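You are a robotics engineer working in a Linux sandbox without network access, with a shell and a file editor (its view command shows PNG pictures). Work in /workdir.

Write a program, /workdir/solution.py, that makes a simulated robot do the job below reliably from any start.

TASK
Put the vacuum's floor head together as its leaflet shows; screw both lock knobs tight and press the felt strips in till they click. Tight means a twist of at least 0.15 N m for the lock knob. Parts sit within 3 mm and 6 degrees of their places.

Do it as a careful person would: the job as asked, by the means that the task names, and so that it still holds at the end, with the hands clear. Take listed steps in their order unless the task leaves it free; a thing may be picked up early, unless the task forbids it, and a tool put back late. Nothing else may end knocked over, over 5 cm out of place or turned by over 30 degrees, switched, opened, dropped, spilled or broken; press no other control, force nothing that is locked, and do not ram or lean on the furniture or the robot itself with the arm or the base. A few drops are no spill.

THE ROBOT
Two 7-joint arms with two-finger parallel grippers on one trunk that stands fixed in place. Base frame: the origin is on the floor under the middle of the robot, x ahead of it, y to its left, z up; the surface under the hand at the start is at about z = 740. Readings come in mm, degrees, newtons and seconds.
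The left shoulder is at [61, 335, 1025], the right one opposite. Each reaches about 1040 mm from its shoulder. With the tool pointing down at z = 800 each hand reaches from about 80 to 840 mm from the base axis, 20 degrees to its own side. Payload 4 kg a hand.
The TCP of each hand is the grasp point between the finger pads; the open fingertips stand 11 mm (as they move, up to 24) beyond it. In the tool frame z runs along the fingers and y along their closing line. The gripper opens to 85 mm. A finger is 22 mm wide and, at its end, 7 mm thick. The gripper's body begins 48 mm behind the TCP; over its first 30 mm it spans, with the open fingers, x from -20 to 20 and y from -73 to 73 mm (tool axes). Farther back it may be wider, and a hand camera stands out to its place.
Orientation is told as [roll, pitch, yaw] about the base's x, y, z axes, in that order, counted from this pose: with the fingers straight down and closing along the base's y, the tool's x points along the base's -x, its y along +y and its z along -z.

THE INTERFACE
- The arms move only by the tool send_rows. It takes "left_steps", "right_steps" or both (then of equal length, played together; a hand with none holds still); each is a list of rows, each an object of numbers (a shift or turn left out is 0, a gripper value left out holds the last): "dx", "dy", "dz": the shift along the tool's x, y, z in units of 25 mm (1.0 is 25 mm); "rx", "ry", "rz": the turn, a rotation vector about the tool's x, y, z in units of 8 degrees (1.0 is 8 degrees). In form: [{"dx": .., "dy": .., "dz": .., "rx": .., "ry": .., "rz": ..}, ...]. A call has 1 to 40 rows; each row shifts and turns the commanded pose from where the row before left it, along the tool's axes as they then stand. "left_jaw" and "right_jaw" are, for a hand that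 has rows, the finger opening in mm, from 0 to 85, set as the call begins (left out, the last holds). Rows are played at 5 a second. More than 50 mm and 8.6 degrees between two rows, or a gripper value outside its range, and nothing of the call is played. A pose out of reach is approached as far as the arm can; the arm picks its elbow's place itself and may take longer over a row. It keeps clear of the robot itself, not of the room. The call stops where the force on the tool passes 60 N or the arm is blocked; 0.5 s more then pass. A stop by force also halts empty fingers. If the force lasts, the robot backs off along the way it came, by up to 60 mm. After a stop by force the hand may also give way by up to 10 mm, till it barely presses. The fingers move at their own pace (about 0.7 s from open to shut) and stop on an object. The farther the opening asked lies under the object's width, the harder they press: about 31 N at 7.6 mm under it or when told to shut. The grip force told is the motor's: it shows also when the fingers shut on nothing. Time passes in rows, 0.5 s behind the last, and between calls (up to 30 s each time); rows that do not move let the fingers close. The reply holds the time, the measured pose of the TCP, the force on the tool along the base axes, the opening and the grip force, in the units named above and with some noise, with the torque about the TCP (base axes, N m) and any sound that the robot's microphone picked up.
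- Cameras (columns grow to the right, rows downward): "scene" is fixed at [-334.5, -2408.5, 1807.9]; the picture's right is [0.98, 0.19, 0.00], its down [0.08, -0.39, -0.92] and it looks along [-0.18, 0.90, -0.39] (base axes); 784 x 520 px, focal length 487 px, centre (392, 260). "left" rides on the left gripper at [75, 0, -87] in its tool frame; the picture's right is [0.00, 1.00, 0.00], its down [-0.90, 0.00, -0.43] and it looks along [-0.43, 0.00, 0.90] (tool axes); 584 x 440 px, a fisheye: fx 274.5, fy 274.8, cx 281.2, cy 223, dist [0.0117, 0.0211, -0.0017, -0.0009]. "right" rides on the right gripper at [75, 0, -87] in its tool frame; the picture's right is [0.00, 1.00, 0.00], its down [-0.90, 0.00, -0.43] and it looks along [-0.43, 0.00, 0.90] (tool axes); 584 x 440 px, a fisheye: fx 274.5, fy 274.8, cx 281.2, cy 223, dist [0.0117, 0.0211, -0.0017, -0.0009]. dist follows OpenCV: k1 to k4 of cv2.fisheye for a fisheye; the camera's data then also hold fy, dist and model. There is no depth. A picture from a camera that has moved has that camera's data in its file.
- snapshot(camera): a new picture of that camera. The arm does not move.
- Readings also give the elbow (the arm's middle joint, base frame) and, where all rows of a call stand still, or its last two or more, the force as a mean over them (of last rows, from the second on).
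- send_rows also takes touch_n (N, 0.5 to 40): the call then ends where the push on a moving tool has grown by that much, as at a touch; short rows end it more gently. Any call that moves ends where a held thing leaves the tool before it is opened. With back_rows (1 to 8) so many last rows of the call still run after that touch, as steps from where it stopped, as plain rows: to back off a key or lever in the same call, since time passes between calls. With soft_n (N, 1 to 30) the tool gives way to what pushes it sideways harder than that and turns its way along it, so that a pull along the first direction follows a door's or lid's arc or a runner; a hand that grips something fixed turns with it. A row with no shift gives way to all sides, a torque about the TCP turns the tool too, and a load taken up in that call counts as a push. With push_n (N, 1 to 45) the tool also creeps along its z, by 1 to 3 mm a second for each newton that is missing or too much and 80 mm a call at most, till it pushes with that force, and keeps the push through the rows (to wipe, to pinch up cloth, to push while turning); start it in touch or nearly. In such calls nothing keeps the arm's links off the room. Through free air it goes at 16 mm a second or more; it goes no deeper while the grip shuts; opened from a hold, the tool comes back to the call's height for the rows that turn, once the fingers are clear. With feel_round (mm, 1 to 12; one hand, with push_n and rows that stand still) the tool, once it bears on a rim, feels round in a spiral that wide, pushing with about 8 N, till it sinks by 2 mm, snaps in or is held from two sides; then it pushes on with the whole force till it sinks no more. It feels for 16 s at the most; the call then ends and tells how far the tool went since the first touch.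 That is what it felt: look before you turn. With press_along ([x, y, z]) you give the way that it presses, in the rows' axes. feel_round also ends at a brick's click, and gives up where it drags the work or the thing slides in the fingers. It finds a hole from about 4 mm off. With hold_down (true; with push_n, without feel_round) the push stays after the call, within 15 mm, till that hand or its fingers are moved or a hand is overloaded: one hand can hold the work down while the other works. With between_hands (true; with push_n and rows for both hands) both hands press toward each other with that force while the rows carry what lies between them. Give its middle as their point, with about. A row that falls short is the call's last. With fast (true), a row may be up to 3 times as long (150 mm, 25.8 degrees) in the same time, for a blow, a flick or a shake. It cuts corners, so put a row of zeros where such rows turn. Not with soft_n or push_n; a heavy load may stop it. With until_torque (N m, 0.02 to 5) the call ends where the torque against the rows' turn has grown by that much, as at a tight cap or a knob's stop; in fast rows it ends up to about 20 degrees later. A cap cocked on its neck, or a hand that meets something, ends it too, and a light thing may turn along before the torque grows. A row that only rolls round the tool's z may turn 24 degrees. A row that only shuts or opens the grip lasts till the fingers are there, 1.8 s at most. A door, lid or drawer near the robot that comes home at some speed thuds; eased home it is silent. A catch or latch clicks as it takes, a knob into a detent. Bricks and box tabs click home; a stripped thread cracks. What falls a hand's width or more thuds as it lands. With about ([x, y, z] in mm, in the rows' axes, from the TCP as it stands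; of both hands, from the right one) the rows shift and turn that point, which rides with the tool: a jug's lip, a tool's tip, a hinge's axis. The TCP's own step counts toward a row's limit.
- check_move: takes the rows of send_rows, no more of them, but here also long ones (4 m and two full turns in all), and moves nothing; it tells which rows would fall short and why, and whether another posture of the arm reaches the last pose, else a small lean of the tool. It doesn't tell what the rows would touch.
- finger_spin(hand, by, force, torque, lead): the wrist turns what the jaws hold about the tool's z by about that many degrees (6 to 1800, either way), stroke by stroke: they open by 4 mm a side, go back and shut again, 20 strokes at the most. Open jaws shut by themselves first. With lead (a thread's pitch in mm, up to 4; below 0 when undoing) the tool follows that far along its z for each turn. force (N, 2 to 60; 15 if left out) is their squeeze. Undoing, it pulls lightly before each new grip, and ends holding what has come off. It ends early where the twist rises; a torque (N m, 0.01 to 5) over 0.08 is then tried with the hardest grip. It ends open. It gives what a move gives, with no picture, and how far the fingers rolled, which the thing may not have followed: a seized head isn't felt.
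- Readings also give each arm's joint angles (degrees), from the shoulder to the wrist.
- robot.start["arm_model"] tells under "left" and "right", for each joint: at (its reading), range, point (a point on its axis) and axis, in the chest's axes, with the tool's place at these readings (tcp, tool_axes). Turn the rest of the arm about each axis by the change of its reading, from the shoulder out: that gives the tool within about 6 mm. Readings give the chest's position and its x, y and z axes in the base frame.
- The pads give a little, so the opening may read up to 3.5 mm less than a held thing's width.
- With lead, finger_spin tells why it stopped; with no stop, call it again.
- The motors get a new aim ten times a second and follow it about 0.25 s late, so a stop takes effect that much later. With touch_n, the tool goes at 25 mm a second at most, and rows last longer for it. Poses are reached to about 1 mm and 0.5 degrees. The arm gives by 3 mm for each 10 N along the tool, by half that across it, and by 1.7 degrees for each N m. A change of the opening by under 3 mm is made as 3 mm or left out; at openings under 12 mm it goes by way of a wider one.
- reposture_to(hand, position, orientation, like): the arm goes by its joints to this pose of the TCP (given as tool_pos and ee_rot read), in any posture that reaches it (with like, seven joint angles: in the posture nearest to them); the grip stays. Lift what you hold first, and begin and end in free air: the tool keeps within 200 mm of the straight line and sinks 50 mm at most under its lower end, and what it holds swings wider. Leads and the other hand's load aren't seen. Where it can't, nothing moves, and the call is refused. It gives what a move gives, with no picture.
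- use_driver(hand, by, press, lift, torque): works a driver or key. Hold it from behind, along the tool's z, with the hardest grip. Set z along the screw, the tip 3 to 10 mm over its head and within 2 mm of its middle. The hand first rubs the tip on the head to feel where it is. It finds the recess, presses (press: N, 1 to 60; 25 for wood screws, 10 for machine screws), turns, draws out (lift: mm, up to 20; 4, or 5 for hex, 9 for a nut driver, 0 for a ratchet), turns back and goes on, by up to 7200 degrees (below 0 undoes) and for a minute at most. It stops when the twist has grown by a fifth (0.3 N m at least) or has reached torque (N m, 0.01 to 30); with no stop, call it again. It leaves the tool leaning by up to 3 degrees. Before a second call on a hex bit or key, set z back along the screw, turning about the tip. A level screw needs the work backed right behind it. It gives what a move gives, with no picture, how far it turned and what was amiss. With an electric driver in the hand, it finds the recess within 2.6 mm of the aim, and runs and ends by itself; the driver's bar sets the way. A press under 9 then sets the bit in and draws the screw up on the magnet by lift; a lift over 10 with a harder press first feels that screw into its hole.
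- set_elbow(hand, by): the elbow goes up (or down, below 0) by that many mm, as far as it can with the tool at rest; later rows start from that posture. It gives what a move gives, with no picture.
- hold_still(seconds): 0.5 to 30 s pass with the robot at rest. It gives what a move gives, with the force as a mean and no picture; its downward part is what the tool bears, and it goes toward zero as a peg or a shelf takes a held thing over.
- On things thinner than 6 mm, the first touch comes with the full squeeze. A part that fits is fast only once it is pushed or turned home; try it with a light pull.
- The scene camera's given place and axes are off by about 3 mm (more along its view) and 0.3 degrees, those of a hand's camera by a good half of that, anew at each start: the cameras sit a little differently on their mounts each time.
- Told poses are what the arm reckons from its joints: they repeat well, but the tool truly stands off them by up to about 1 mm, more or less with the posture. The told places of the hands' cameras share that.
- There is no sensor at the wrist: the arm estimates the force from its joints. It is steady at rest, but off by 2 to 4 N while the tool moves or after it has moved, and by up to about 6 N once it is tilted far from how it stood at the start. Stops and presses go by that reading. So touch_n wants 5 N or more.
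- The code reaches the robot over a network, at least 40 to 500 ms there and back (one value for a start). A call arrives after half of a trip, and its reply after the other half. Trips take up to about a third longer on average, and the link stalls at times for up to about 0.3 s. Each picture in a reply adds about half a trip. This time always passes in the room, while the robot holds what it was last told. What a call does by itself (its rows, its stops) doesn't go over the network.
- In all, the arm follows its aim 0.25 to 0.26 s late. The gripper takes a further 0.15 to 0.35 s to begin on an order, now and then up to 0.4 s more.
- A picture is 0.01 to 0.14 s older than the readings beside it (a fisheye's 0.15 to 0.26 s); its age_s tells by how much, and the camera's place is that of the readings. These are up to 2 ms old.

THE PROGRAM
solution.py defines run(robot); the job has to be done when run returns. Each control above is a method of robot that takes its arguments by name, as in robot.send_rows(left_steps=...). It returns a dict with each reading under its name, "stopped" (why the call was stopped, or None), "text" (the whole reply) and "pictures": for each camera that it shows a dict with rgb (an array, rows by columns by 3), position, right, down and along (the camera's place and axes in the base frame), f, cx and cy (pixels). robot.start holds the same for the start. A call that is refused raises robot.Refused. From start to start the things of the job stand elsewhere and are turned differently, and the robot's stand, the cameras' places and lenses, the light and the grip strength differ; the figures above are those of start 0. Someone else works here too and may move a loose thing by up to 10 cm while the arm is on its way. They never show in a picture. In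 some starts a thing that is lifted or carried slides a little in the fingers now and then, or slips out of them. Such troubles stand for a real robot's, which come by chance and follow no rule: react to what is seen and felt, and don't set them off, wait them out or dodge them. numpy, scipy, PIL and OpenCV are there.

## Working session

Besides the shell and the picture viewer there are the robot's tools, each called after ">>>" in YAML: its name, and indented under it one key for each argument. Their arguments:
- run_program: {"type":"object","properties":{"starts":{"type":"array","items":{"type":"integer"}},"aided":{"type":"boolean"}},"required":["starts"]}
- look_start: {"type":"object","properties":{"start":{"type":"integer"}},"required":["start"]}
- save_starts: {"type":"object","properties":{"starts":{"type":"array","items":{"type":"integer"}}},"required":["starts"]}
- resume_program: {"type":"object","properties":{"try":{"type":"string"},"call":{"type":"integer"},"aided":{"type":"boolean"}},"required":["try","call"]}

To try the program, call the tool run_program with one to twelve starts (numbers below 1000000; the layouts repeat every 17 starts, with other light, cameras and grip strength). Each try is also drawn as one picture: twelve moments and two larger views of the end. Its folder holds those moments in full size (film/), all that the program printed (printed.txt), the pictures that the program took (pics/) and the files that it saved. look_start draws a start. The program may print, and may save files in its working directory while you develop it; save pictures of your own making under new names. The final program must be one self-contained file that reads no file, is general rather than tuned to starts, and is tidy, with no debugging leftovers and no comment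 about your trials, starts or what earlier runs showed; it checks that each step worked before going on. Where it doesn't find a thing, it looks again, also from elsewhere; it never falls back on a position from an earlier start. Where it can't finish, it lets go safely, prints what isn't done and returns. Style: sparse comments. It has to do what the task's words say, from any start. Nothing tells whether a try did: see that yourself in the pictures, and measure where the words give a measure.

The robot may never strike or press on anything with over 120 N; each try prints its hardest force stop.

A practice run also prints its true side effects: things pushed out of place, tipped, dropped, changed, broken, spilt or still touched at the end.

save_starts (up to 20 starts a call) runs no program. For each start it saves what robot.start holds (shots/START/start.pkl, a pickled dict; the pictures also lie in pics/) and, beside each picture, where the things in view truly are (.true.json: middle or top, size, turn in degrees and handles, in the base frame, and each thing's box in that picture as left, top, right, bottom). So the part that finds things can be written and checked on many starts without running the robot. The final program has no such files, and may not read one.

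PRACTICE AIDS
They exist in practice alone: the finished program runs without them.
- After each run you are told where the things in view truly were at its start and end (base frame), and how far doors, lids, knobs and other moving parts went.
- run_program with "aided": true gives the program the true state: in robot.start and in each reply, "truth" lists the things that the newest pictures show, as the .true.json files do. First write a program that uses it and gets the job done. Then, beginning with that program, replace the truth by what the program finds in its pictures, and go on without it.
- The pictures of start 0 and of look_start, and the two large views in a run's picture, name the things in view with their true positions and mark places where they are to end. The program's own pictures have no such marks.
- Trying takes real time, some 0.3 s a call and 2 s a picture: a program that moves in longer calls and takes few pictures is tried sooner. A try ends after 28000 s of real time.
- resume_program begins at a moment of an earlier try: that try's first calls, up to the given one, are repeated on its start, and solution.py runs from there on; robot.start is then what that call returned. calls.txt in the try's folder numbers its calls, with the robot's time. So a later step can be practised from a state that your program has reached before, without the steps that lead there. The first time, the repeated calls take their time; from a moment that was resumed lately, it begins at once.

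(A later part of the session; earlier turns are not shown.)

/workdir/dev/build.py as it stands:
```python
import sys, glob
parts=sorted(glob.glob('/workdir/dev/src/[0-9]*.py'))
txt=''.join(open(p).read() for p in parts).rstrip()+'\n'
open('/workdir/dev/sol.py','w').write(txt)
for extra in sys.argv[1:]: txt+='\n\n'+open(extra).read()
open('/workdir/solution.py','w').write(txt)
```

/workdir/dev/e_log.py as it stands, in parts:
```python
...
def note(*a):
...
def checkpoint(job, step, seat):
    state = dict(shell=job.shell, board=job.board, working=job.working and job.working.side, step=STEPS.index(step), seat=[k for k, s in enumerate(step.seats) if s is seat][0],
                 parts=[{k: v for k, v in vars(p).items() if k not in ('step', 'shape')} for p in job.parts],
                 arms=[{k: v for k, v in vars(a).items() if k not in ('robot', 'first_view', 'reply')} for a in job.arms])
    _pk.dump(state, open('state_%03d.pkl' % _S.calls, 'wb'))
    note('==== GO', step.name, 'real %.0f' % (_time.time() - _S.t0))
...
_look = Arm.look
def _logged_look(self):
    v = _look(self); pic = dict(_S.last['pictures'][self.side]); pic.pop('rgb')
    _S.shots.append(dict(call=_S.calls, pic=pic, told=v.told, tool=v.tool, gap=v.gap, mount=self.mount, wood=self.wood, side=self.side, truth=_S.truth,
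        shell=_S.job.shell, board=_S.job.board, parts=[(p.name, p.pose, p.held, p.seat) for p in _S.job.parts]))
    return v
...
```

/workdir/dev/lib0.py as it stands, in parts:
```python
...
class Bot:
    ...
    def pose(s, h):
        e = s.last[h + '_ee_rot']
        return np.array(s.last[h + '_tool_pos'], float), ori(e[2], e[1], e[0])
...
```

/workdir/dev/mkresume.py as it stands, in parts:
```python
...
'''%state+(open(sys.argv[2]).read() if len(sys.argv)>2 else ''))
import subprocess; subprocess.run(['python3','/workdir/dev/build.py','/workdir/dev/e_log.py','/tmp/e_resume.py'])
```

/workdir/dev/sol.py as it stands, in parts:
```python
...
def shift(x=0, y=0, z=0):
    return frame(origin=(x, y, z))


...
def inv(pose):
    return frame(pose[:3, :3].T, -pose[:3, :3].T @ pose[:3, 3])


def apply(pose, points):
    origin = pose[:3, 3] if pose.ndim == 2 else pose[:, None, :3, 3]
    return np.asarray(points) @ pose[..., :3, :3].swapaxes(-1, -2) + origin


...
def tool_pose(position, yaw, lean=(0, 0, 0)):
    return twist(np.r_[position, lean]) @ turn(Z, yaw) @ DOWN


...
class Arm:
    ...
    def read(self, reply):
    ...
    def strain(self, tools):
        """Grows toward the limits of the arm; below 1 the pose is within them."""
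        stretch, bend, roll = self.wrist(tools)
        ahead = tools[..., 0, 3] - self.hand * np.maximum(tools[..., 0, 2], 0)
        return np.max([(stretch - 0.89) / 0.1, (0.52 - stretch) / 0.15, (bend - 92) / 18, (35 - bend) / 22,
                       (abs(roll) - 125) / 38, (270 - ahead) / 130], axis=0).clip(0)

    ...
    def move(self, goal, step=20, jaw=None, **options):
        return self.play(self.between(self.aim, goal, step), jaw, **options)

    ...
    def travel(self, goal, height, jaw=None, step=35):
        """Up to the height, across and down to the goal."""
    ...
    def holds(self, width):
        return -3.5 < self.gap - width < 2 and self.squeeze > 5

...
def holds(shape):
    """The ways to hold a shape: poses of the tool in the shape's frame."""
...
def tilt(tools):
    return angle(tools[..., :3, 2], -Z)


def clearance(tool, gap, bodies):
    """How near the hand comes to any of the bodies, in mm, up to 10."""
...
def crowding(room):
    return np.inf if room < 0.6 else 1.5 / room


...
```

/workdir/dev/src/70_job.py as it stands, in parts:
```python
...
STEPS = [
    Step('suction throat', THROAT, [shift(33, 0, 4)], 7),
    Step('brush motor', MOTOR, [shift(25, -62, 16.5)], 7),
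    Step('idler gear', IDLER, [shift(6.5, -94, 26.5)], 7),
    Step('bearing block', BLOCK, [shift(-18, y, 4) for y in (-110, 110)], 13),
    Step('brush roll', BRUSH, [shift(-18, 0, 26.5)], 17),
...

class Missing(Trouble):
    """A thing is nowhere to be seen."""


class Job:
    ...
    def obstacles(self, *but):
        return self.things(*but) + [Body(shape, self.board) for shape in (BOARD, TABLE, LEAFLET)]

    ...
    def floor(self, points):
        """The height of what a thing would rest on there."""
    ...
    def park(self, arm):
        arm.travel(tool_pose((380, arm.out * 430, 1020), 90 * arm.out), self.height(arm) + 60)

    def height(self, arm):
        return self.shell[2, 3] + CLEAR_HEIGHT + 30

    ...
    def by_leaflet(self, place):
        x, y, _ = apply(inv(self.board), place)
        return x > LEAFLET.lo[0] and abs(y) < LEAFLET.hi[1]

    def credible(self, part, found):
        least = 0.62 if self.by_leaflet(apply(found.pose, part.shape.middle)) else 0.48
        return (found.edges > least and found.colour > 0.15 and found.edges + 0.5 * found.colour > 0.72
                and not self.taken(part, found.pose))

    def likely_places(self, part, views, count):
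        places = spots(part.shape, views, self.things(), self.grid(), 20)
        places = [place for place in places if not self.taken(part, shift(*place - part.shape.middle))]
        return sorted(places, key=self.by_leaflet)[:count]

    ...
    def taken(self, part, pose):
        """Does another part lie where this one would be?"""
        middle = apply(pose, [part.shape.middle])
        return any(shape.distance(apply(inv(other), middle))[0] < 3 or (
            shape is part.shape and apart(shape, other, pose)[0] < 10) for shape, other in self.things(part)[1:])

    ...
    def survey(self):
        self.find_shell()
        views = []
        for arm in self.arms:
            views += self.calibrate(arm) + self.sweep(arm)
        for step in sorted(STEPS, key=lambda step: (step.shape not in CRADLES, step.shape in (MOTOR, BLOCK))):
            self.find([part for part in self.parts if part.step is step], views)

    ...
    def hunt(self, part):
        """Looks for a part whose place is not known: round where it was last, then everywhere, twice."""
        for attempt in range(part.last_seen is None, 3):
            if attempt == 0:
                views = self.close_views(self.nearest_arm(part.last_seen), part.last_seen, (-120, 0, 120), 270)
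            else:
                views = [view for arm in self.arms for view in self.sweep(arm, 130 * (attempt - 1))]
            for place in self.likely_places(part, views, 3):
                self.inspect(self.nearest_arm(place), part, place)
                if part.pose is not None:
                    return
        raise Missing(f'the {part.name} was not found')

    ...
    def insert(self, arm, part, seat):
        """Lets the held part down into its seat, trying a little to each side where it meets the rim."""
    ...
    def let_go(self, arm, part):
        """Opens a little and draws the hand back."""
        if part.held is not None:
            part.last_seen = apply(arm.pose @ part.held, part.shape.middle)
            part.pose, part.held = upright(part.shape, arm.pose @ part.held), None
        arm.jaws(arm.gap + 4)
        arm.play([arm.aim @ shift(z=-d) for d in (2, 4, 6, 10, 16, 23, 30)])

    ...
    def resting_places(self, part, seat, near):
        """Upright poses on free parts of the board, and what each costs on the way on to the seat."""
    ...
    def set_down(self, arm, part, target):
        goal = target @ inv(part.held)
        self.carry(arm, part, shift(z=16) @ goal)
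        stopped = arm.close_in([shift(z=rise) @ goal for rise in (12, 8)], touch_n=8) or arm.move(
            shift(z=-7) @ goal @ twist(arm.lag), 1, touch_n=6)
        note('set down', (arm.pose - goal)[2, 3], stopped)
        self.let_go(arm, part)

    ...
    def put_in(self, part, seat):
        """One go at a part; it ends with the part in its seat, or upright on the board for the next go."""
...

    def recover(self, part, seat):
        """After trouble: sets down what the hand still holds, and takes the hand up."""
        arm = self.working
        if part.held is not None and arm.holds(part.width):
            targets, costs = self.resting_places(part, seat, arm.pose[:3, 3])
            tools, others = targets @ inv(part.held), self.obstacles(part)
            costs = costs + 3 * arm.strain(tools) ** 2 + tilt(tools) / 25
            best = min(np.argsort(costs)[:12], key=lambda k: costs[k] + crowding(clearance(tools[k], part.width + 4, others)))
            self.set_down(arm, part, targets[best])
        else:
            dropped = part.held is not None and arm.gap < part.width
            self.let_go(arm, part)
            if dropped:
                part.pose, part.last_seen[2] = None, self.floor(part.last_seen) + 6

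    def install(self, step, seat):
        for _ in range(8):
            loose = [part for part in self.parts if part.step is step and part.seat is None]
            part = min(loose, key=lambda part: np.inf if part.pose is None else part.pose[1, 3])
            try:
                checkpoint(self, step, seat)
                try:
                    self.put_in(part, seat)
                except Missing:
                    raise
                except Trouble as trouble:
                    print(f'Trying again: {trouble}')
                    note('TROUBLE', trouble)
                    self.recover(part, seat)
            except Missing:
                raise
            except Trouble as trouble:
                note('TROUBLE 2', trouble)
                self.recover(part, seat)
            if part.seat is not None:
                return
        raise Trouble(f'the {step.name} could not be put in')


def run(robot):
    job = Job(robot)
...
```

```bash
cd /workdir/dev; python3 - <<'EOF'
p='/workdir/dev/src/70_job.py'
s=open(p).read()
old=s[s.index("    def credible(self, part, found):"):s.index("    def likely_places")]
new='''    def credible(self, part, found):
        """Is it a real part? Near the leaflet, which shows pictures of parts, it has to lie on the table."""
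        skin = apply(found.pose, part.shape.skin)
        if self.by_leaflet(skin.mean(0)) and (found.edges < 0.62 or (skin[:, 2] - self.floor(skin)).min() > 3):
            return False
        return (found.edges > 0.48 and found.colour > 0 and found.edges + 0.5 * found.colour > 0.72
                and not self.taken(part, found.pose))

'''
s=s.replace(old,new)
s=s.replace('''class Missing(Trouble):
    """A thing is nowhere to be seen."""
''','''class Failure(Exception):
    """The job cannot go on."""
''').replace("raise Missing(","raise Failure(")
old=s[s.index("    def recover(self, part, seat):"):]
new='''    def recover(self, part, seat):
        """After trouble: sets down what the hand still holds, and takes the hand up."""
        arm = self.working
        if part.held is not None and arm.holds(part.width):
            targets, costs = self.resting_places(part, seat, arm.pose[:3, 3])
            tools, others = targets @ inv(part.held), self.obstacles(part)
            costs = costs + 3 * arm.strain(tools) ** 2 + tilt(tools) / 25
            best = min(np.argsort(costs)[:12], key=lambda k: costs[k] + crowding(clearance(tools[k], part.width + 4, others)))
            try:
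                return self.set_down(arm, part, targets[best])
            except Trouble:
                if arm.holds(part.width):
                    arm.move(shift(z=self.board[2, 3] - arm.aim[2, 3]) @ arm.aim, 3, touch_n=6)
        dropped = part.held is not None and arm.gap < part.width - 3.5
        self.let_go(arm, part)
        if dropped:
            part.pose, part.last_seen[2] = None, self.floor(part.last_seen) + 6

    def install(self, step, seat):
        for _ in range(8):
            loose = [part for part in self.parts if part.step is step and part.seat is None]
            part = min(loose, key=lambda part: np.inf if part.pose is None else part.pose[1, 3])
            try:
                checkpoint(self, step, seat)
                self.put_in(part, seat)
            except Trouble as trouble:
                print(f'Trying again: {trouble}')
                note('TROUBLE', trouble)
                self.recover(part, seat)
            if part.seat is not None:
                return
        raise Failure(f'the {step.name} could not be put in')


def run(robot):
    job = Job(robot)
    try:
        job.survey()
        for step in STEPS:
            for seat in step.seats:
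                job.install(step, seat)
    except (Trouble, Failure) as reason:
        print(f'Stopped: {reason}. Not done:', ', '.join(part.name for part in job.parts if part.seat is None))
    for arm in job.arms:
        try:
            job.park(arm)
        except Trouble as trouble:
            print(f'Not parked: {trouble}')
'''
s=s.replace(old,new)
s=s.replace("arm.travel(tool_pose((380, arm.out * 430, 1020), 90 * arm.out), self.height(arm) + 60)","arm.travel(tool_pose((380, arm.out * 430, 1020), 90 * arm.out), 915)")
open(p,'w').write(s)
p='/workdir/dev/e_log.py'
s=open(p).read()
s=s.replace("def _logged_look(self):\n    v = _look(self);","def _logged_look(self, *a):\n    v = _look(self, *a);")
open(p,'w').write(s)
EOF
python3 build.py e_log.py; python3 -c "import sys; sys.path.insert(0,'/workdir'); import solution"; cat /workdir/starts.txt
```

```text
START 0 [447.8, 104.1, 1076.8] [0.0, 0.0, 0.1] [465.9, -280.3, 1043.4] [0.0, -0.1, 0.0] [0.0, 0.1, 1024.7]
    bearing block     [319.0, -46.0, 766.0] [12.0, 22.0, 35.0] 61.0 0 [749.0, 784.0] 
    bearing block     [322.0, 8.0, 766.0] [12.0, 22.0, 35.0] -64.0 0 [749.0, 784.0] 
    brush motor       [464.0, -321.0, 754.0] [55.0, 26.0, 20.0] -49.0 15 [736.0, 771.0] 
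    brush roll        [567.0, -168.0, 773.0] [234.0, 34.0, 34.0] -90.0 10 [753.0, 793.0] 
    felt strip        [283.0, 323.0, 752.0] [60.0, 12.0, 10.0] -33.0 16 [740.0, 765.0] 
    felt strip        [362.0, 484.0, 754.0] [60.0, 12.0, 10.0] -18.0 0 [749.0, 758.0] 
    floor head shell  [490.0, 110.0, 778.0] [250.0, 210.0, 54.0] -90.0 0 [751.0, 805.0] 
    front roller      [332.0, -150.0, 769.0] [30.0, 20.0, 20.0] -90.0 15 [757.0, 781.0] 
    front roller      [332.0, -85.0, 769.0] [30.0, 20.0, 20.0] -90.0 15 [757.0, 781.0] 
    idler gear        [332.0, -220.0, 769.0] [15.0, 24.0, 24.0] -90.0 15 [754.0, 784.0] 
    lock knob         [280.0, -162.0, 748.0] [26.0, 26.0, 12.0] 38.0 21 [736.0, 761.0] 
    lock knob         [476.0, -133.0, 755.0] [26.0, 26.0, 12.0] 81.0 0 [749.0, 761.0] 
    rear wheel        [412.0, -150.0, 776.0] [25.0, 48.0, 48.0] -90.0 9 [748.0, 804.0] 
    rear wheel        [412.0, -85.0, 776.0] [25.0, 48.0, 48.0] -90.0 9 [748.0, 804.0] 
    sole plate        [501.0, 388.0, 769.0] [250.0, 182.0, 13.0] -90.0 0 [763.0, 776.0] 
    suction throat    [349.0, -281.0, 766.0] [38.0, 48.0, 35.0] 47.0 0 [749.0, 784.0] 
START 1 [518.0, 163.7, 1007.6] [0.0, 0.0, 0.1] [427.0, -171.9, 1064.5] [0.0, -0.1, 0.1] [-0.1, -0.1, 1024.7]
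    bearing block     [401.0, 91.0, 746.0] [12.0, 22.0, 35.0] -168.0 90 [740.0, 752.0] 
    bearing block     [457.0, -32.0, 766.0] [12.0, 22.0, 35.0] 121.0 0 [749.0, 784.0] 
    brush motor       [458.0, -322.0, 759.0] [55.0, 26.0, 20.0] 15.0 0 [749.0, 769.0] 
    brush roll        [717.0, -218.0, 773.0] [234.0, 34.0, 34.0] -90.0 10 [753.0, 793.0] 
    felt strip        [429.0, 363.0, 751.0] [60.0, 12.0, 10.0] -144.0 14 [740.0, 763.0] 
    felt strip        [464.0, 184.0, 754.0] [60.0, 12.0, 10.0] -109.0 0 [749.0, 758.0] 
    floor head shell  [640.0, 60.0, 778.0] [250.0, 210.0, 54.0] -90.0 0 [751.0, 805.0] 
    front roller      [482.0, -200.0, 769.0] [30.0, 20.0, 20.0] -90.0 15 [757.0, 781.0] 
    front roller      [482.0, -135.0, 769.0] [30.0, 20.0, 20.0] -90.0 15 [757.0, 781.0] 
    idler gear        [482.0, -270.0, 769.0] [15.0, 24.0, 24.0] -90.0 15 [754.0, 784.0] 
    lock knob         [449.0, 17.0, 755.0] [26.0, 26.0, 12.0] -64.0 0 [749.0, 761.0] 
    lock knob         [630.0, -238.0, 755.0] [26.0, 26.0, 12.0] -53.0 0 [749.0, 761.0] 
    rear wheel        [562.0, -200.0, 776.0] [25.0, 48.0, 48.0] -90.0 9 [748.0, 804.0] 
    rear wheel        [562.0, -135.0, 776.0] [25.0, 48.0, 48.0] -90.0 9 [748.0, 804.0] 
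    sole plate        [651.0, 338.0, 769.0] [250.0, 182.0, 13.0] -90.0 0 [763.0, 776.0] 
    suction throat    [795.0, -277.0, 762.0] [38.0, 48.0, 35.0] 5.0 16 [740.0, 784.0] 
START 2 [507.7, 194.5, 1028.9] [0.0, -0.1, 0.0] [487.3, -240.3, 1034.4] [-0.1, -0.1, 0.0] [0.0, -0.1, 1024.8]
    bearing block     [358.0, 71.0, 746.0] [12.0, 22.0, 35.0] 117.0 90 [740.0, 752.0] 
    bearing block     [376.0, 170.0, 757.0] [12.0, 22.0, 35.0] 38.0 0 [740.0, 775.0] 
    brush motor       [598.0, -308.0, 759.0] [55.0, 26.0, 20.0] -168.0 0 [749.0, 769.0] 
    brush roll        [667.0, -218.0, 773.0] [234.0, 34.0, 34.0] -90.0 10 [753.0, 793.0] 
    felt strip        [416.0, 277.0, 754.0] [60.0, 12.0, 10.0] 71.0 0 [749.0, 758.0] 
    felt strip        [674.0, 260.0, 754.0] [60.0, 12.0, 10.0] -99.0 0 [749.0, 758.0] 
    floor head shell  [590.0, 60.0, 778.0] [250.0, 210.0, 54.0] -90.0 0 [751.0, 805.0] 
    front roller      [432.0, -200.0, 769.0] [30.0, 20.0, 20.0] -90.0 15 [757.0, 781.0] 
    front roller      [432.0, -135.0, 769.0] [30.0, 20.0, 20.0] -90.0 15 [757.0, 781.0] 
    idler gear        [432.0, -270.0, 769.0] [15.0, 24.0, 24.0] -90.0 15 [754.0, 784.0] 
    lock knob         [396.0, -90.0, 755.0] [26.0, 26.0, 12.0] -104.0 0 [749.0, 761.0] 
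    lock knob         [416.0, -37.0, 755.0] [26.0, 26.0, 12.0] -40.0 0 [749.0, 761.0] 
    rear wheel        [512.0, -200.0, 776.0] [25.0, 48.0, 48.0] -90.0 9 [748.0, 804.0] 
    rear wheel        [512.0, -135.0, 776.0] [25.0, 48.0, 48.0] -90.0 9 [748.0, 804.0] 
    sole plate        [601.0, 338.0, 769.0] [250.0, 182.0, 13.0] -90.0 0 [763.0, 776.0] 
    suction throat    [396.0, -330.0, 766.0] [38.0, 48.0, 35.0] -134.0 0 [749.0, 784.0] 
START 3 [418.7, 189.9, 1093.7] [0.0, 0.0, 0.0] [498.7, -216.1, 1004.3] [-0.1, 0.0, 0.0] [0.0, -0.1, 1024.8]
    bearing block     [305.0, 96.0, 766.0] [12.0, 22.0, 35.0] 103.0 0 [749.0, 784.0] 
    bearing block     [340.0, -10.0, 766.0] [12.0, 22.0, 35.0] -134.0 0 [749.0, 784.0] 
    brush motor       [312.0, -131.0, 759.0] [55.0, 26.0, 20.0] -157.0 0 [749.0, 769.0] 
    brush roll        [567.0, -268.0, 773.0] [234.0, 34.0, 34.0] -90.0 10 [753.0, 793.0] 
    felt strip        [392.0, 276.0, 754.0] [60.0, 12.0, 10.0] -61.0 0 [749.0, 758.0] 
    felt strip        [398.0, 381.0, 754.0] [60.0, 12.0, 10.0] 75.0 0 [749.0, 758.0] 
    floor head shell  [490.0, 10.0, 778.0] [250.0, 210.0, 54.0] -90.0 0 [751.0, 805.0] 
    front roller      [332.0, -250.0, 769.0] [30.0, 20.0, 20.0] -90.0 15 [757.0, 781.0] 
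    front roller      [332.0, -185.0, 769.0] [30.0, 20.0, 20.0] -90.0 15 [757.0, 781.0] 
    idler gear        [332.0, -320.0, 769.0] [15.0, 24.0, 24.0] -90.0 15 [754.0, 784.0] 
    lock knob         [283.0, -193.0, 752.0] [26.0, 26.0, 12.0] -24.0 50 [735.0, 768.0] 
    lock knob         [323.0, -382.0, 755.0] [26.0, 26.0, 12.0] -47.0 0 [749.0, 761.0] 
    rear wheel        [412.0, -250.0, 776.0] [25.0, 48.0, 48.0] -90.0 9 [748.0, 804.0] 
    rear wheel        [412.0, -185.0, 776.0] [25.0, 48.0, 48.0] -90.0 9 [748.0, 804.0] 
    sole plate        [501.0, 288.0, 769.0] [250.0, 182.0, 13.0] -90.0 0 [763.0, 776.0] 
    suction throat    [496.0, -290.0, 766.0] [38.0, 48.0, 35.0] -114.0 0 [749.0, 784.0] 
START 4 [481.8, 251.7, 1073.7] [0.0, 0.0, 0.0] [523.9, -142.8, 999.4] [0.2, 0.0, 0.1] [-0.0, -0.0, 1024.9]
    bearing block     [326.0, 136.0, 757.0] [12.0, 22.0, 35.0] -131.0 0 [740.0, 775.0] 
    bearing block     [376.0, 91.0, 766.0] [12.0, 22.0, 35.0] 41.0 0 [749.0, 784.0] 
    brush motor       [377.0, -18.0, 759.0] [55.0, 26.0, 20.0] -47.0 0 [749.0, 769.0] 
    brush roll        [617.0, -268.0, 773.0] [234.0, 34.0, 34.0] -90.0 10 [753.0, 793.0] 
    felt strip        [424.0, 269.0, 754.0] [60.0, 12.0, 10.0] -179.0 0 [749.0, 758.0] 
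    felt strip        [479.0, 213.0, 754.0] [60.0, 12.0, 10.0] -8.0 0 [749.0, 758.0] 
    floor head shell  [540.0, 10.0, 778.0] [250.0, 210.0, 54.0] -90.0 0 [751.0, 805.0] 
    front roller      [382.0, -250.0, 769.0] [30.0, 20.0, 20.0] -90.0 15 [757.0, 781.0] 
    front roller      [382.0, -185.0, 769.0] [30.0, 20.0, 20.0] -90.0 15 [757.0, 781.0] 
    idler gear        [382.0, -320.0, 769.0] [15.0, 24.0, 24.0] -90.0 15 [754.0, 784.0] 
    lock knob         [323.0, 75.0, 746.0] [26.0, 26.0, 12.0] -106.0 0 [740.0, 752.0] 
    lock knob         [540.0, -173.0, 755.0] [26.0, 26.0, 12.0] -156.0 0 [749.0, 761.0] 
    rear wheel        [462.0, -250.0, 776.0] [25.0, 48.0, 48.0] -90.0 9 [748.0, 804.0] 
    rear wheel        [462.0, -185.0, 776.0] [25.0, 48.0, 48.0] -90.0 9 [748.0, 804.0] 
    sole plate        [551.0, 288.0, 769.0] [250.0, 182.0, 13.0] -90.0 0 [763.0, 776.0] 
    suction throat    [557.0, -232.0, 766.0] [38.0, 48.0, 35.0] 90.0 0 [749.0, 784.0] 
START 5 [477.6, 349.2, 1098.4] [0.0, -0.1, 0.0] [375.6, -20.9, 1017.7] [-0.1, -0.2, 0.0] [0.2, 0.1, 1024.8]
    bearing block     [419.0, 192.0, 766.0] [12.0, 22.0, 35.0] -153.0 0 [749.0, 784.0] 
    bearing block     [482.0, 465.0, 766.0] [12.0, 22.0, 35.0] -121.0 0 [749.0, 784.0] 
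    brush motor       [421.0, -222.0, 759.0] [55.0, 26.0, 20.0] -102.0 0 [749.0, 769.0] 
    brush roll        [667.0, -118.0, 773.0] [234.0, 34.0, 34.0] -90.0 10 [753.0, 793.0] 
    felt strip        [387.0, 348.0, 753.0] [60.0, 12.0, 10.0] 17.0 17 [740.0, 767.0] 
    felt strip        [409.0, 490.0, 754.0] [60.0, 12.0, 10.0] 88.0 0 [749.0, 758.0] 
    floor head shell  [590.0, 160.0, 778.0] [250.0, 210.0, 54.0] -90.0 0 [751.0, 805.0] 
    front roller      [432.0, -100.0, 769.0] [30.0, 20.0, 20.0] -90.0 15 [757.0, 781.0] 
    front roller      [432.0, -35.0, 769.0] [30.0, 20.0, 20.0] -90.0 15 [757.0, 781.0] 
    idler gear        [432.0, -170.0, 769.0] [15.0, 24.0, 24.0] -90.0 15 [754.0, 784.0] 
    lock knob         [420.0, 272.0, 755.0] [26.0, 26.0, 12.0] -4.0 0 [749.0, 761.0] 
    lock knob         [655.0, 313.0, 755.0] [26.0, 26.0, 12.0] 82.0 0 [749.0, 761.0] 
    rear wheel        [512.0, -100.0, 776.0] [25.0, 48.0, 48.0] -90.0 9 [748.0, 804.0] 
    rear wheel        [512.0, -35.0, 776.0] [25.0, 48.0, 48.0] -90.0 9 [748.0, 804.0] 
    sole plate        [601.0, 438.0, 769.0] [250.0, 182.0, 13.0] -90.0 0 [763.0, 776.0] 
    suction throat    [513.0, -208.0, 766.0] [38.0, 48.0, 35.0] 58.0 0 [749.0, 784.0] 
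START 6 [408.3, 211.6, 1091.3] [0.0, 0.0, 0.0] [518.4, -164.2, 1002.2] [0.0, 0.0, 0.0] [-0.1, 0.1, 1024.7]
    bearing block     [276.0, 231.0, 757.0] [12.0, 22.0, 35.0] 73.0 0 [740.0, 775.0] 
    bearing block     [298.0, 192.0, 766.0] [12.0, 22.0, 35.0] 65.0 0 [749.0, 784.0] 
    brush motor       [484.0, -276.0, 759.0] [55.0, 26.0, 20.0] -18.0 0 [749.0, 769.0] 
    brush roll        [567.0, -268.0, 773.0] [234.0, 34.0, 34.0] -90.0 10 [753.0, 793.0] 
    felt strip        [272.0, 391.0, 746.0] [60.0, 12.0, 10.0] -89.0 90 [740.0, 752.0] 
    felt strip        [351.0, 233.0, 754.0] [60.0, 12.0, 10.0] -109.0 0 [749.0, 758.0] 
    floor head shell  [490.0, 10.0, 778.0] [250.0, 210.0, 54.0] -90.0 0 [751.0, 805.0] 
    front roller      [332.0, -250.0, 769.0] [30.0, 20.0, 20.0] -90.0 15 [757.0, 781.0] 
    front roller      [332.0, -185.0, 769.0] [30.0, 20.0, 20.0] -90.0 15 [757.0, 781.0] 
    idler gear        [332.0, -320.0, 769.0] [15.0, 24.0, 24.0] -90.0 15 [754.0, 784.0] 
    lock knob         [298.0, -80.0, 755.0] [26.0, 26.0, 12.0] 111.0 0 [749.0, 761.0] 
    lock knob         [458.0, 238.0, 755.0] [26.0, 26.0, 12.0] 164.0 0 [749.0, 761.0] 
    rear wheel        [412.0, -250.0, 776.0] [25.0, 48.0, 48.0] -90.0 9 [748.0, 804.0] 
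    rear wheel        [412.0, -185.0, 776.0] [25.0, 48.0, 48.0] -90.0 9 [748.0, 804.0] 
    sole plate        [501.0, 288.0, 769.0] [250.0, 182.0, 13.0] -90.0 0 [763.0, 776.0] 
    suction throat    [647.0, -332.0, 763.0] [38.0, 48.0, 35.0] 22.0 20 [740.0, 785.0] 
START 7 [427.7, 168.8, 1062.9] [0.0, -0.1, 0.0] [473.6, -266.5, 1072.6] [0.0, 0.0, 0.0] [0.1, -0.1, 1024.9]
    bearing block     [412.0, -94.0, 766.0] [12.0, 22.0, 35.0] 81.0 0 [749.0, 784.0] 
    bearing block     [432.0, 351.0, 766.0] [12.0, 22.0, 35.0] 164.0 0 [749.0, 784.0] 
    brush motor       [521.0, -330.0, 759.0] [55.0, 26.0, 20.0] -80.0 0 [749.0, 769.0] 
    brush roll        [667.0, -218.0, 773.0] [234.0, 34.0, 34.0] -90.0 10 [753.0, 793.0] 
    felt strip        [424.0, 182.0, 754.0] [60.0, 12.0, 10.0] -42.0 0 [749.0, 758.0] 
    felt strip        [443.0, 445.0, 754.0] [60.0, 12.0, 10.0] 54.0 0 [749.0, 758.0] 
    floor head shell  [590.0, 60.0, 778.0] [250.0, 210.0, 54.0] -90.0 0 [751.0, 805.0] 
    front roller      [432.0, -200.0, 769.0] [30.0, 20.0, 20.0] -90.0 15 [757.0, 781.0] 
    front roller      [432.0, -135.0, 769.0] [30.0, 20.0, 20.0] -90.0 15 [757.0, 781.0] 
    idler gear        [432.0, -270.0, 769.0] [15.0, 24.0, 24.0] -90.0 15 [754.0, 784.0] 
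    lock knob         [488.0, 358.0, 755.0] [26.0, 26.0, 12.0] -5.0 0 [749.0, 761.0] 
    lock knob         [579.0, -226.0, 755.0] [26.0, 26.0, 12.0] 89.0 0 [749.0, 761.0] 
    rear wheel        [512.0, -200.0, 776.0] [25.0, 48.0, 48.0] -90.0 9 [748.0, 804.0] 
    rear wheel        [512.0, -135.0, 776.0] [25.0, 48.0, 48.0] -90.0 9 [748.0, 804.0] 
    sole plate        [601.0, 338.0, 769.0] [250.0, 182.0, 13.0] -90.0 0 [763.0, 776.0] 
    suction throat    [578.0, -319.0, 766.0] [38.0, 48.0, 35.0] -2.0 0 [749.0, 784.0] 
START 8 [489.4, 350.5, 1013.5] [0.0, -0.1, 0.0] [530.4, -117.9, 1000.2] [0.0, -0.1, 0.0] [-0.1, 0.1, 1024.9]
    bearing block     [255.0, 439.0, 751.0] [12.0, 22.0, 35.0] 83.0 90 [740.0, 762.0] 
    bearing block     [343.0, 172.0, 766.0] [12.0, 22.0, 35.0] -154.0 0 [749.0, 784.0] 
    brush motor       [303.0, -369.0, 754.0] [55.0, 26.0, 20.0] -62.0 17 [736.0, 772.0] 
    brush roll        [567.0, -218.0, 773.0] [234.0, 34.0, 34.0] -90.0 10 [753.0, 793.0] 
    felt strip        [301.0, 324.0, 754.0] [60.0, 12.0, 10.0] 21.0 0 [749.0, 758.0] 
    felt strip        [314.0, 271.0, 754.0] [60.0, 12.0, 10.0] -179.0 0 [749.0, 758.0] 
    floor head shell  [490.0, 60.0, 778.0] [250.0, 210.0, 54.0] -90.0 0 [751.0, 805.0] 
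    front roller      [332.0, -200.0, 769.0] [30.0, 20.0, 20.0] -90.0 15 [757.0, 781.0] 
    front roller      [332.0, -135.0, 769.0] [30.0, 20.0, 20.0] -90.0 15 [757.0, 781.0] 
    idler gear        [332.0, -270.0, 769.0] [15.0, 24.0, 24.0] -90.0 15 [754.0, 784.0] 
    lock knob         [330.0, -14.0, 755.0] [26.0, 26.0, 12.0] 91.0 0 [749.0, 761.0] 
    lock knob         [423.0, -342.0, 755.0] [26.0, 26.0, 12.0] 85.0 0 [749.0, 761.0] 
    rear wheel        [412.0, -200.0, 776.0] [25.0, 48.0, 48.0] -90.0 9 [748.0, 804.0] 
    rear wheel        [412.0, -135.0, 776.0] [25.0, 48.0, 48.0] -90.0 9 [748.0, 804.0] 
    sole plate        [501.0, 338.0, 769.0] [250.0, 182.0, 13.0] -90.0 0 [763.0, 776.0] 
    suction throat    [495.0, -218.0, 766.0] [38.0, 48.0, 35.0] 33.0 0 [749.0, 784.0] 
START 9 [525.7, 139.8, 1000.7] [0.0, -0.1, 0.1] [445.4, -311.3, 1074.5] [0.0, 0.0, 0.0] [0.2, 0.1, 1024.9]
    bearing block     [449.0, -165.0, 766.0] [12.0, 22.0, 35.0] 178.0 0 [749.0, 784.0] 
    bearing block     [635.0, -192.0, 766.0] [12.0, 22.0, 35.0] 54.0 0 [749.0, 784.0] 
    brush motor       [652.0, -339.0, 759.0] [55.0, 26.0, 20.0] -145.0 0 [749.0, 769.0] 
    brush roll        [717.0, -218.0, 773.0] [234.0, 34.0, 34.0] -90.0 10 [753.0, 793.0] 
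    felt strip        [444.0, 181.0, 754.0] [60.0, 12.0, 10.0] -24.0 0 [749.0, 758.0] 
    felt strip        [464.0, 361.0, 754.0] [60.0, 12.0, 10.0] -179.0 0 [749.0, 758.0] 
    floor head shell  [640.0, 60.0, 778.0] [250.0, 210.0, 54.0] -90.0 0 [751.0, 805.0] 
    front roller      [482.0, -200.0, 769.0] [30.0, 20.0, 20.0] -90.0 15 [757.0, 781.0] 
    front roller      [482.0, -135.0, 769.0] [30.0, 20.0, 20.0] -90.0 15 [757.0, 781.0] 
    idler gear        [482.0, -270.0, 769.0] [15.0, 24.0, 24.0] -90.0 15 [754.0, 784.0] 
    lock knob         [430.0, -256.0, 748.0] [26.0, 26.0, 12.0] -157.0 23 [736.0, 760.0] 
    lock knob         [538.0, -299.0, 755.0] [26.0, 26.0, 12.0] 107.0 0 [749.0, 761.0] 
    rear wheel        [562.0, -200.0, 776.0] [25.0, 48.0, 48.0] -90.0 9 [748.0, 804.0] 
    rear wheel        [562.0, -135.0, 776.0] [25.0, 48.0, 48.0] -90.0 9 [748.0, 804.0] 
    sole plate        [651.0, 338.0, 769.0] [250.0, 182.0, 13.0] -90.0 0 [763.0, 776.0] 
    suction throat    [645.0, -145.0, 766.0] [38.0, 48.0, 35.0] -90.0 0 [749.0, 784.0] 
START 10 [509.6, 188.0, 1044.7] [0.0, 0.0, 0.0] [486.0, -243.1, 1029.2] [0.0, 0.0, 0.0] [0.1, 0.2, 1024.8]
    bearing block     [390.0, 60.0, 766.0] [12.0, 22.0, 35.0] 78.0 0 [749.0, 784.0] 
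    bearing block     [593.0, -55.0, 766.0] [12.0, 22.0, 35.0] 160.0 0 [749.0, 784.0] 
    brush motor       [601.0, -295.0, 759.0] [55.0, 26.0, 20.0] 18.0 0 [749.0, 769.0] 
    brush roll        [667.0, -168.0, 773.0] [234.0, 34.0, 34.0] -90.0 10 [753.0, 793.0] 
    felt strip        [388.0, 353.0, 754.0] [60.0, 12.0, 10.0] -25.0 18 [740.0, 767.0] 
    felt strip        [499.0, 453.0, 754.0] [60.0, 12.0, 10.0] 95.0 0 [749.0, 758.0] 
    floor head shell  [590.0, 110.0, 778.0] [250.0, 210.0, 54.0] -90.0 0 [751.0, 805.0] 
    front roller      [432.0, -150.0, 769.0] [30.0, 20.0, 20.0] -90.0 15 [757.0, 781.0] 
    front roller      [432.0, -85.0, 769.0] [30.0, 20.0, 20.0] -90.0 15 [757.0, 781.0] 
    idler gear        [432.0, -220.0, 769.0] [15.0, 24.0, 24.0] -90.0 15 [754.0, 784.0] 
    lock knob         [399.0, -28.0, 755.0] [26.0, 26.0, 12.0] -51.0 0 [749.0, 761.0] 
    lock knob         [660.0, 301.0, 755.0] [26.0, 26.0, 12.0] -158.0 0 [749.0, 761.0] 
    rear wheel        [512.0, -150.0, 776.0] [25.0, 48.0, 48.0] -90.0 10 [748.0, 804.0] 
    rear wheel        [512.0, -85.0, 776.0] [25.0, 48.0, 48.0] -90.0 10 [748.0, 804.0] 
    sole plate        [601.0, 388.0, 769.0] [250.0, 182.0, 13.0] -90.0 0 [763.0, 776.0] 
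    suction throat    [604.0, -215.0, 766.0] [38.0, 48.0, 35.0] -104.0 0 [749.0, 784.0] 
START 11 [423.4, 179.1, 1096.1] [0.0, 0.0, 0.0] [463.7, -284.1, 1034.2] [0.1, -0.1, 0.0] [-0.0, 0.2, 1024.8]
    bearing block     [452.0, -71.0, 766.0] [12.0, 22.0, 35.0] 110.0 0 [749.0, 784.0] 
    bearing block     [508.0, 377.0, 766.0] [12.0, 22.0, 35.0] 128.0 0 [749.0, 784.0] 
    brush motor       [504.0, -409.0, 756.0] [55.0, 26.0, 20.0] -43.0 25 [735.0, 777.0] 
    brush roll        [717.0, -268.0, 773.0] [234.0, 34.0, 34.0] -90.0 10 [753.0, 793.0] 
    felt strip        [496.0, 124.0, 754.0] [60.0, 12.0, 10.0] 57.0 0 [749.0, 758.0] 
    felt strip        [534.0, 252.0, 754.0] [60.0, 12.0, 10.0] 51.0 0 [749.0, 758.0] 
    floor head shell  [640.0, 10.0, 778.0] [250.0, 210.0, 54.0] -90.0 0 [751.0, 805.0] 
    front roller      [482.0, -250.0, 769.0] [30.0, 20.0, 20.0] -90.0 15 [757.0, 781.0] 
    front roller      [482.0, -185.0, 769.0] [30.0, 20.0, 20.0] -90.0 15 [757.0, 781.0] 
    idler gear        [482.0, -320.0, 769.0] [15.0, 24.0, 24.0] -90.0 15 [754.0, 784.0] 
    lock knob         [420.0, -325.0, 746.0] [26.0, 26.0, 12.0] 26.0 0 [740.0, 752.0] 
    lock knob         [455.0, 18.0, 755.0] [26.0, 26.0, 12.0] -117.0 0 [749.0, 761.0] 
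    rear wheel        [562.0, -250.0, 776.0] [25.0, 48.0, 48.0] -90.0 9 [748.0, 804.0] 
    rear wheel        [562.0, -185.0, 776.0] [25.0, 48.0, 48.0] -90.0 9 [748.0, 804.0] 
    sole plate        [651.0, 288.0, 769.0] [250.0, 182.0, 13.0] -90.0 0 [763.0, 776.0] 
    suction throat    [616.0, -350.0, 766.0] [38.0, 48.0, 35.0] -111.0 0 [749.0, 784.0] 
START 12 [455.4, 63.1, 1105.6] [0.0, 0.0, 0.0] [500.8, -364.1, 1053.5] [-0.1, -0.1, 0.1] [0.1, -0.0, 1024.9]
    bearing block     [329.0, -127.0, 757.0] [12.0, 22.0, 35.0] 17.0 0 [740.0, 775.0] 
    bearing block     [397.0, -144.0, 766.0] [12.0, 22.0, 35.0] 110.0 0 [749.0, 784.0] 
    brush motor       [488.0, -366.0, 759.0] [55.0, 26.0, 20.0] -55.0 0 [749.0, 769.0] 
    brush roll        [617.0, -268.0, 773.0] [234.0, 34.0, 34.0] -90.0 10 [753.0, 793.0] 
    felt strip        [370.0, 374.0, 754.0] [60.0, 12.0, 10.0] 50.0 0 [749.0, 758.0] 
    felt strip        [393.0, 92.0, 754.0] [60.0, 12.0, 10.0] -98.0 0 [749.0, 758.0] 
    floor head shell  [540.0, 10.0, 778.0] [250.0, 210.0, 54.0] -90.0 0 [751.0, 805.0] 
    front roller      [382.0, -250.0, 769.0] [30.0, 20.0, 20.0] -90.0 15 [757.0, 781.0] 
    front roller      [382.0, -185.0, 769.0] [30.0, 20.0, 20.0] -90.0 15 [757.0, 781.0] 
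    idler gear        [382.0, -320.0, 769.0] [15.0, 24.0, 24.0] -90.0 15 [754.0, 784.0] 
    lock knob         [412.0, 281.0, 755.0] [26.0, 26.0, 12.0] -28.0 0 [749.0, 761.0] 
    lock knob         [427.0, 184.0, 755.0] [26.0, 26.0, 12.0] 36.0 0 [749.0, 761.0] 
    rear wheel        [462.0, -250.0, 776.0] [25.0, 48.0, 48.0] -90.0 9 [748.0, 804.0] 
    rear wheel        [462.0, -185.0, 776.0] [25.0, 48.0, 48.0] -90.0 9 [748.0, 804.0] 
    sole plate        [551.0, 288.0, 769.0] [250.0, 182.0, 13.0] -90.0 0 [763.0, 776.0] 
    suction throat    [549.0, -297.0, 766.0] [38.0, 48.0, 35.0] -7.0 0 [749.0, 784.0] 
START 13 [422.9, 182.5, 1076.4] [0.0, 0.0, 0.2] [482.1, -250.2, 1036.0] [0.1, 0.0, 0.0] [0.1, 0.2, 1024.9]
    bearing block     [342.0, -117.0, 766.0] [12.0, 22.0, 35.0] -27.0 0 [749.0, 784.0] 
    bearing block     [413.0, 195.0, 766.0] [12.0, 22.0, 35.0] -16.0 0 [749.0, 784.0] 
    brush motor       [442.0, -355.0, 759.0] [55.0, 26.0, 20.0] -71.0 0 [749.0, 769.0] 
    brush roll        [617.0, -218.0, 773.0] [234.0, 34.0, 34.0] -90.0 10 [753.0, 793.0] 
    felt strip        [393.0, 384.0, 754.0] [60.0, 12.0, 10.0] 113.0 0 [749.0, 758.0] 
    felt strip        [500.0, 377.0, 754.0] [60.0, 12.0, 10.0] -88.0 0 [749.0, 758.0] 
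    floor head shell  [540.0, 60.0, 778.0] [250.0, 210.0, 54.0] -90.0 0 [751.0, 805.0] 
    front roller      [382.0, -200.0, 769.0] [30.0, 20.0, 20.0] -90.0 15 [757.0, 781.0] 
    front roller      [382.0, -135.0, 769.0] [30.0, 20.0, 20.0] -90.0 15 [757.0, 781.0] 
    idler gear        [382.0, -270.0, 769.0] [15.0, 24.0, 24.0] -90.0 15 [754.0, 784.0] 
    lock knob         [321.0, 206.0, 746.0] [26.0, 26.0, 12.0] -140.0 0 [740.0, 752.0] 
    lock knob         [540.0, -290.0, 755.0] [26.0, 26.0, 12.0] 86.0 0 [749.0, 761.0] 
    rear wheel        [462.0, -200.0, 776.0] [25.0, 48.0, 48.0] -90.0 9 [748.0, 804.0] 
    rear wheel        [462.0, -135.0, 776.0] [25.0, 48.0, 48.0] -90.0 9 [748.0, 804.0] 
    sole plate        [551.0, 338.0, 769.0] [250.0, 182.0, 13.0] -90.0 0 [763.0, 776.0] 
    suction throat    [686.0, -250.0, 764.0] [38.0, 48.0, 35.0] 113.0 15 [740.0, 789.0] 
START 14 [472.9, 268.6, 1080.8] [0.0, -0.1, 0.1] [452.9, -83.5, 1092.7] [0.0, -0.1, 0.1] [0.0, -0.2, 1024.7]
    bearing block     [352.0, 349.0, 766.0] [12.0, 22.0, 35.0] -13.0 0 [749.0, 784.0] 
    bearing block     [399.0, 111.0, 766.0] [12.0, 22.0, 35.0] -63.0 0 [749.0, 784.0] 
    brush motor       [327.0, -303.0, 755.0] [55.0, 26.0, 20.0] 137.0 32 [739.0, 770.0] 
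    brush roll        [617.0, -168.0, 773.0] [234.0, 34.0, 34.0] -90.0 10 [753.0, 793.0] 
    felt strip        [420.0, 486.0, 754.0] [60.0, 12.0, 10.0] 68.0 0 [749.0, 758.0] 
    felt strip        [609.0, 311.0, 754.0] [60.0, 12.0, 10.0] -125.0 0 [749.0, 758.0] 
    floor head shell  [540.0, 110.0, 778.0] [250.0, 210.0, 54.0] -90.0 0 [751.0, 805.0] 
    front roller      [382.0, -150.0, 769.0] [30.0, 20.0, 20.0] -90.0 15 [757.0, 781.0] 
    front roller      [382.0, -85.0, 769.0] [30.0, 20.0, 20.0] -90.0 15 [757.0, 781.0] 
    idler gear        [382.0, -220.0, 769.0] [15.0, 24.0, 24.0] -90.0 15 [754.0, 784.0] 
    lock knob         [333.0, -218.0, 752.0] [26.0, 26.0, 12.0] 23.0 50 [735.0, 768.0] 
    lock knob         [334.0, 270.0, 752.0] [26.0, 26.0, 12.0] -121.0 52 [734.0, 770.0] 
    rear wheel        [462.0, -150.0, 776.0] [25.0, 48.0, 48.0] -90.0 9 [748.0, 804.0] 
    rear wheel        [462.0, -85.0, 776.0] [25.0, 48.0, 48.0] -90.0 9 [748.0, 804.0] 
    sole plate        [551.0, 388.0, 769.0] [250.0, 182.0, 13.0] -90.0 0 [763.0, 776.0] 
    suction throat    [532.0, -243.0, 766.0] [38.0, 48.0, 35.0] 145.0 0 [749.0, 784.0] 
START 15 [516.8, 386.4, 1044.2] [0.0, 0.0, 0.0] [532.2, -108.8, 1002.7] [0.0, 0.0, 0.0] [0.1, -0.0, 1024.9]
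    bearing block     [373.0, -9.0, 766.0] [12.0, 22.0, 35.0] -72.0 0 [749.0, 784.0] 
    bearing block     [421.0, 376.0, 766.0] [12.0, 22.0, 35.0] 171.0 0 [749.0, 784.0] 
    brush motor       [360.0, -367.0, 754.0] [55.0, 26.0, 20.0] -16.0 29 [739.0, 769.0] 
    brush roll        [617.0, -218.0, 773.0] [234.0, 34.0, 34.0] -90.0 10 [753.0, 793.0] 
    felt strip        [380.0, 430.0, 754.0] [60.0, 12.0, 10.0] 125.0 0 [749.0, 758.0] 
    felt strip        [427.0, 256.0, 754.0] [60.0, 12.0, 10.0] -57.0 0 [749.0, 758.0] 
    floor head shell  [540.0, 60.0, 778.0] [250.0, 210.0, 54.0] -90.0 0 [751.0, 805.0] 
    front roller      [382.0, -200.0, 769.0] [30.0, 20.0, 20.0] -90.0 15 [757.0, 781.0] 
    front roller      [382.0, -135.0, 769.0] [30.0, 20.0, 20.0] -90.0 15 [757.0, 781.0] 
    idler gear        [382.0, -270.0, 769.0] [15.0, 24.0, 24.0] -90.0 15 [754.0, 784.0] 
    lock knob         [330.0, -119.0, 748.0] [26.0, 26.0, 12.0] 166.0 22 [737.0, 760.0] 
    lock knob         [332.0, 40.0, 751.0] [26.0, 26.0, 12.0] 16.0 43 [736.0, 766.0] 
    rear wheel        [462.0, -200.0, 776.0] [25.0, 48.0, 48.0] -90.0 10 [748.0, 804.0] 
    rear wheel        [462.0, -135.0, 776.0] [25.0, 48.0, 48.0] -90.0 9 [748.0, 804.0] 
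    sole plate        [551.0, 338.0, 769.0] [250.0, 182.0, 13.0] -90.0 0 [763.0, 776.0] 
    suction throat    [395.0, 153.0, 766.0] [38.0, 48.0, 35.0] -157.0 0 [749.0, 784.0] 
START 16 [516.8, 169.2, 1036.2] [0.0, 0.0, 0.0] [514.9, -358.2, 1009.2] [0.0, -0.1, 0.0] [0.2, -0.1, 1024.7]
    bearing block     [273.0, 28.0, 766.0] [12.0, 22.0, 35.0] 104.0 0 [749.0, 784.0] 
    bearing block     [288.0, -96.0, 766.0] [12.0, 22.0, 35.0] 101.0 0 [749.0, 784.0] 
    brush motor       [344.0, -246.0, 759.0] [55.0, 26.0, 20.0] 10.0 0 [749.0, 769.0] 
    brush roll        [517.0, -218.0, 773.0] [234.0, 34.0, 34.0] -90.0 10 [753.0, 793.0] 
    felt strip        [218.0, 181.0, 746.0] [60.0, 12.0, 10.0] -68.0 90 [740.0, 752.0] 
    felt strip        [333.0, 446.0, 754.0] [60.0, 12.0, 10.0] -60.0 0 [749.0, 758.0] 
    floor head shell  [440.0, 60.0, 778.0] [250.0, 210.0, 54.0] -90.0 0 [751.0, 805.0] 
    front roller      [282.0, -200.0, 769.0] [30.0, 20.0, 20.0] -90.0 15 [757.0, 781.0] 
    front roller      [282.0, -135.0, 769.0] [30.0, 20.0, 20.0] -90.0 15 [757.0, 781.0] 
    idler gear        [282.0, -270.0, 769.0] [15.0, 24.0, 24.0] -90.0 15 [754.0, 784.0] 
    lock knob         [233.0, -349.0, 751.0] [26.0, 26.0, 12.0] 135.0 44 [734.0, 768.0] 
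    lock knob         [243.0, -93.0, 755.0] [26.0, 26.0, 12.0] 1.0 0 [749.0, 761.0] 
    rear wheel        [362.0, -200.0, 776.0] [25.0, 48.0, 48.0] -90.0 9 [748.0, 804.0] 
    rear wheel        [362.0, -135.0, 776.0] [25.0, 48.0, 48.0] -90.0 9 [748.0, 804.0] 
    sole plate        [451.0, 338.0, 769.0] [250.0, 182.0, 13.0] -90.0 0 [763.0, 776.0] 
    suction throat    [447.0, -221.0, 766.0] [38.0, 48.0, 35.0] 163.0 0 [749.0, 784.0] 
```

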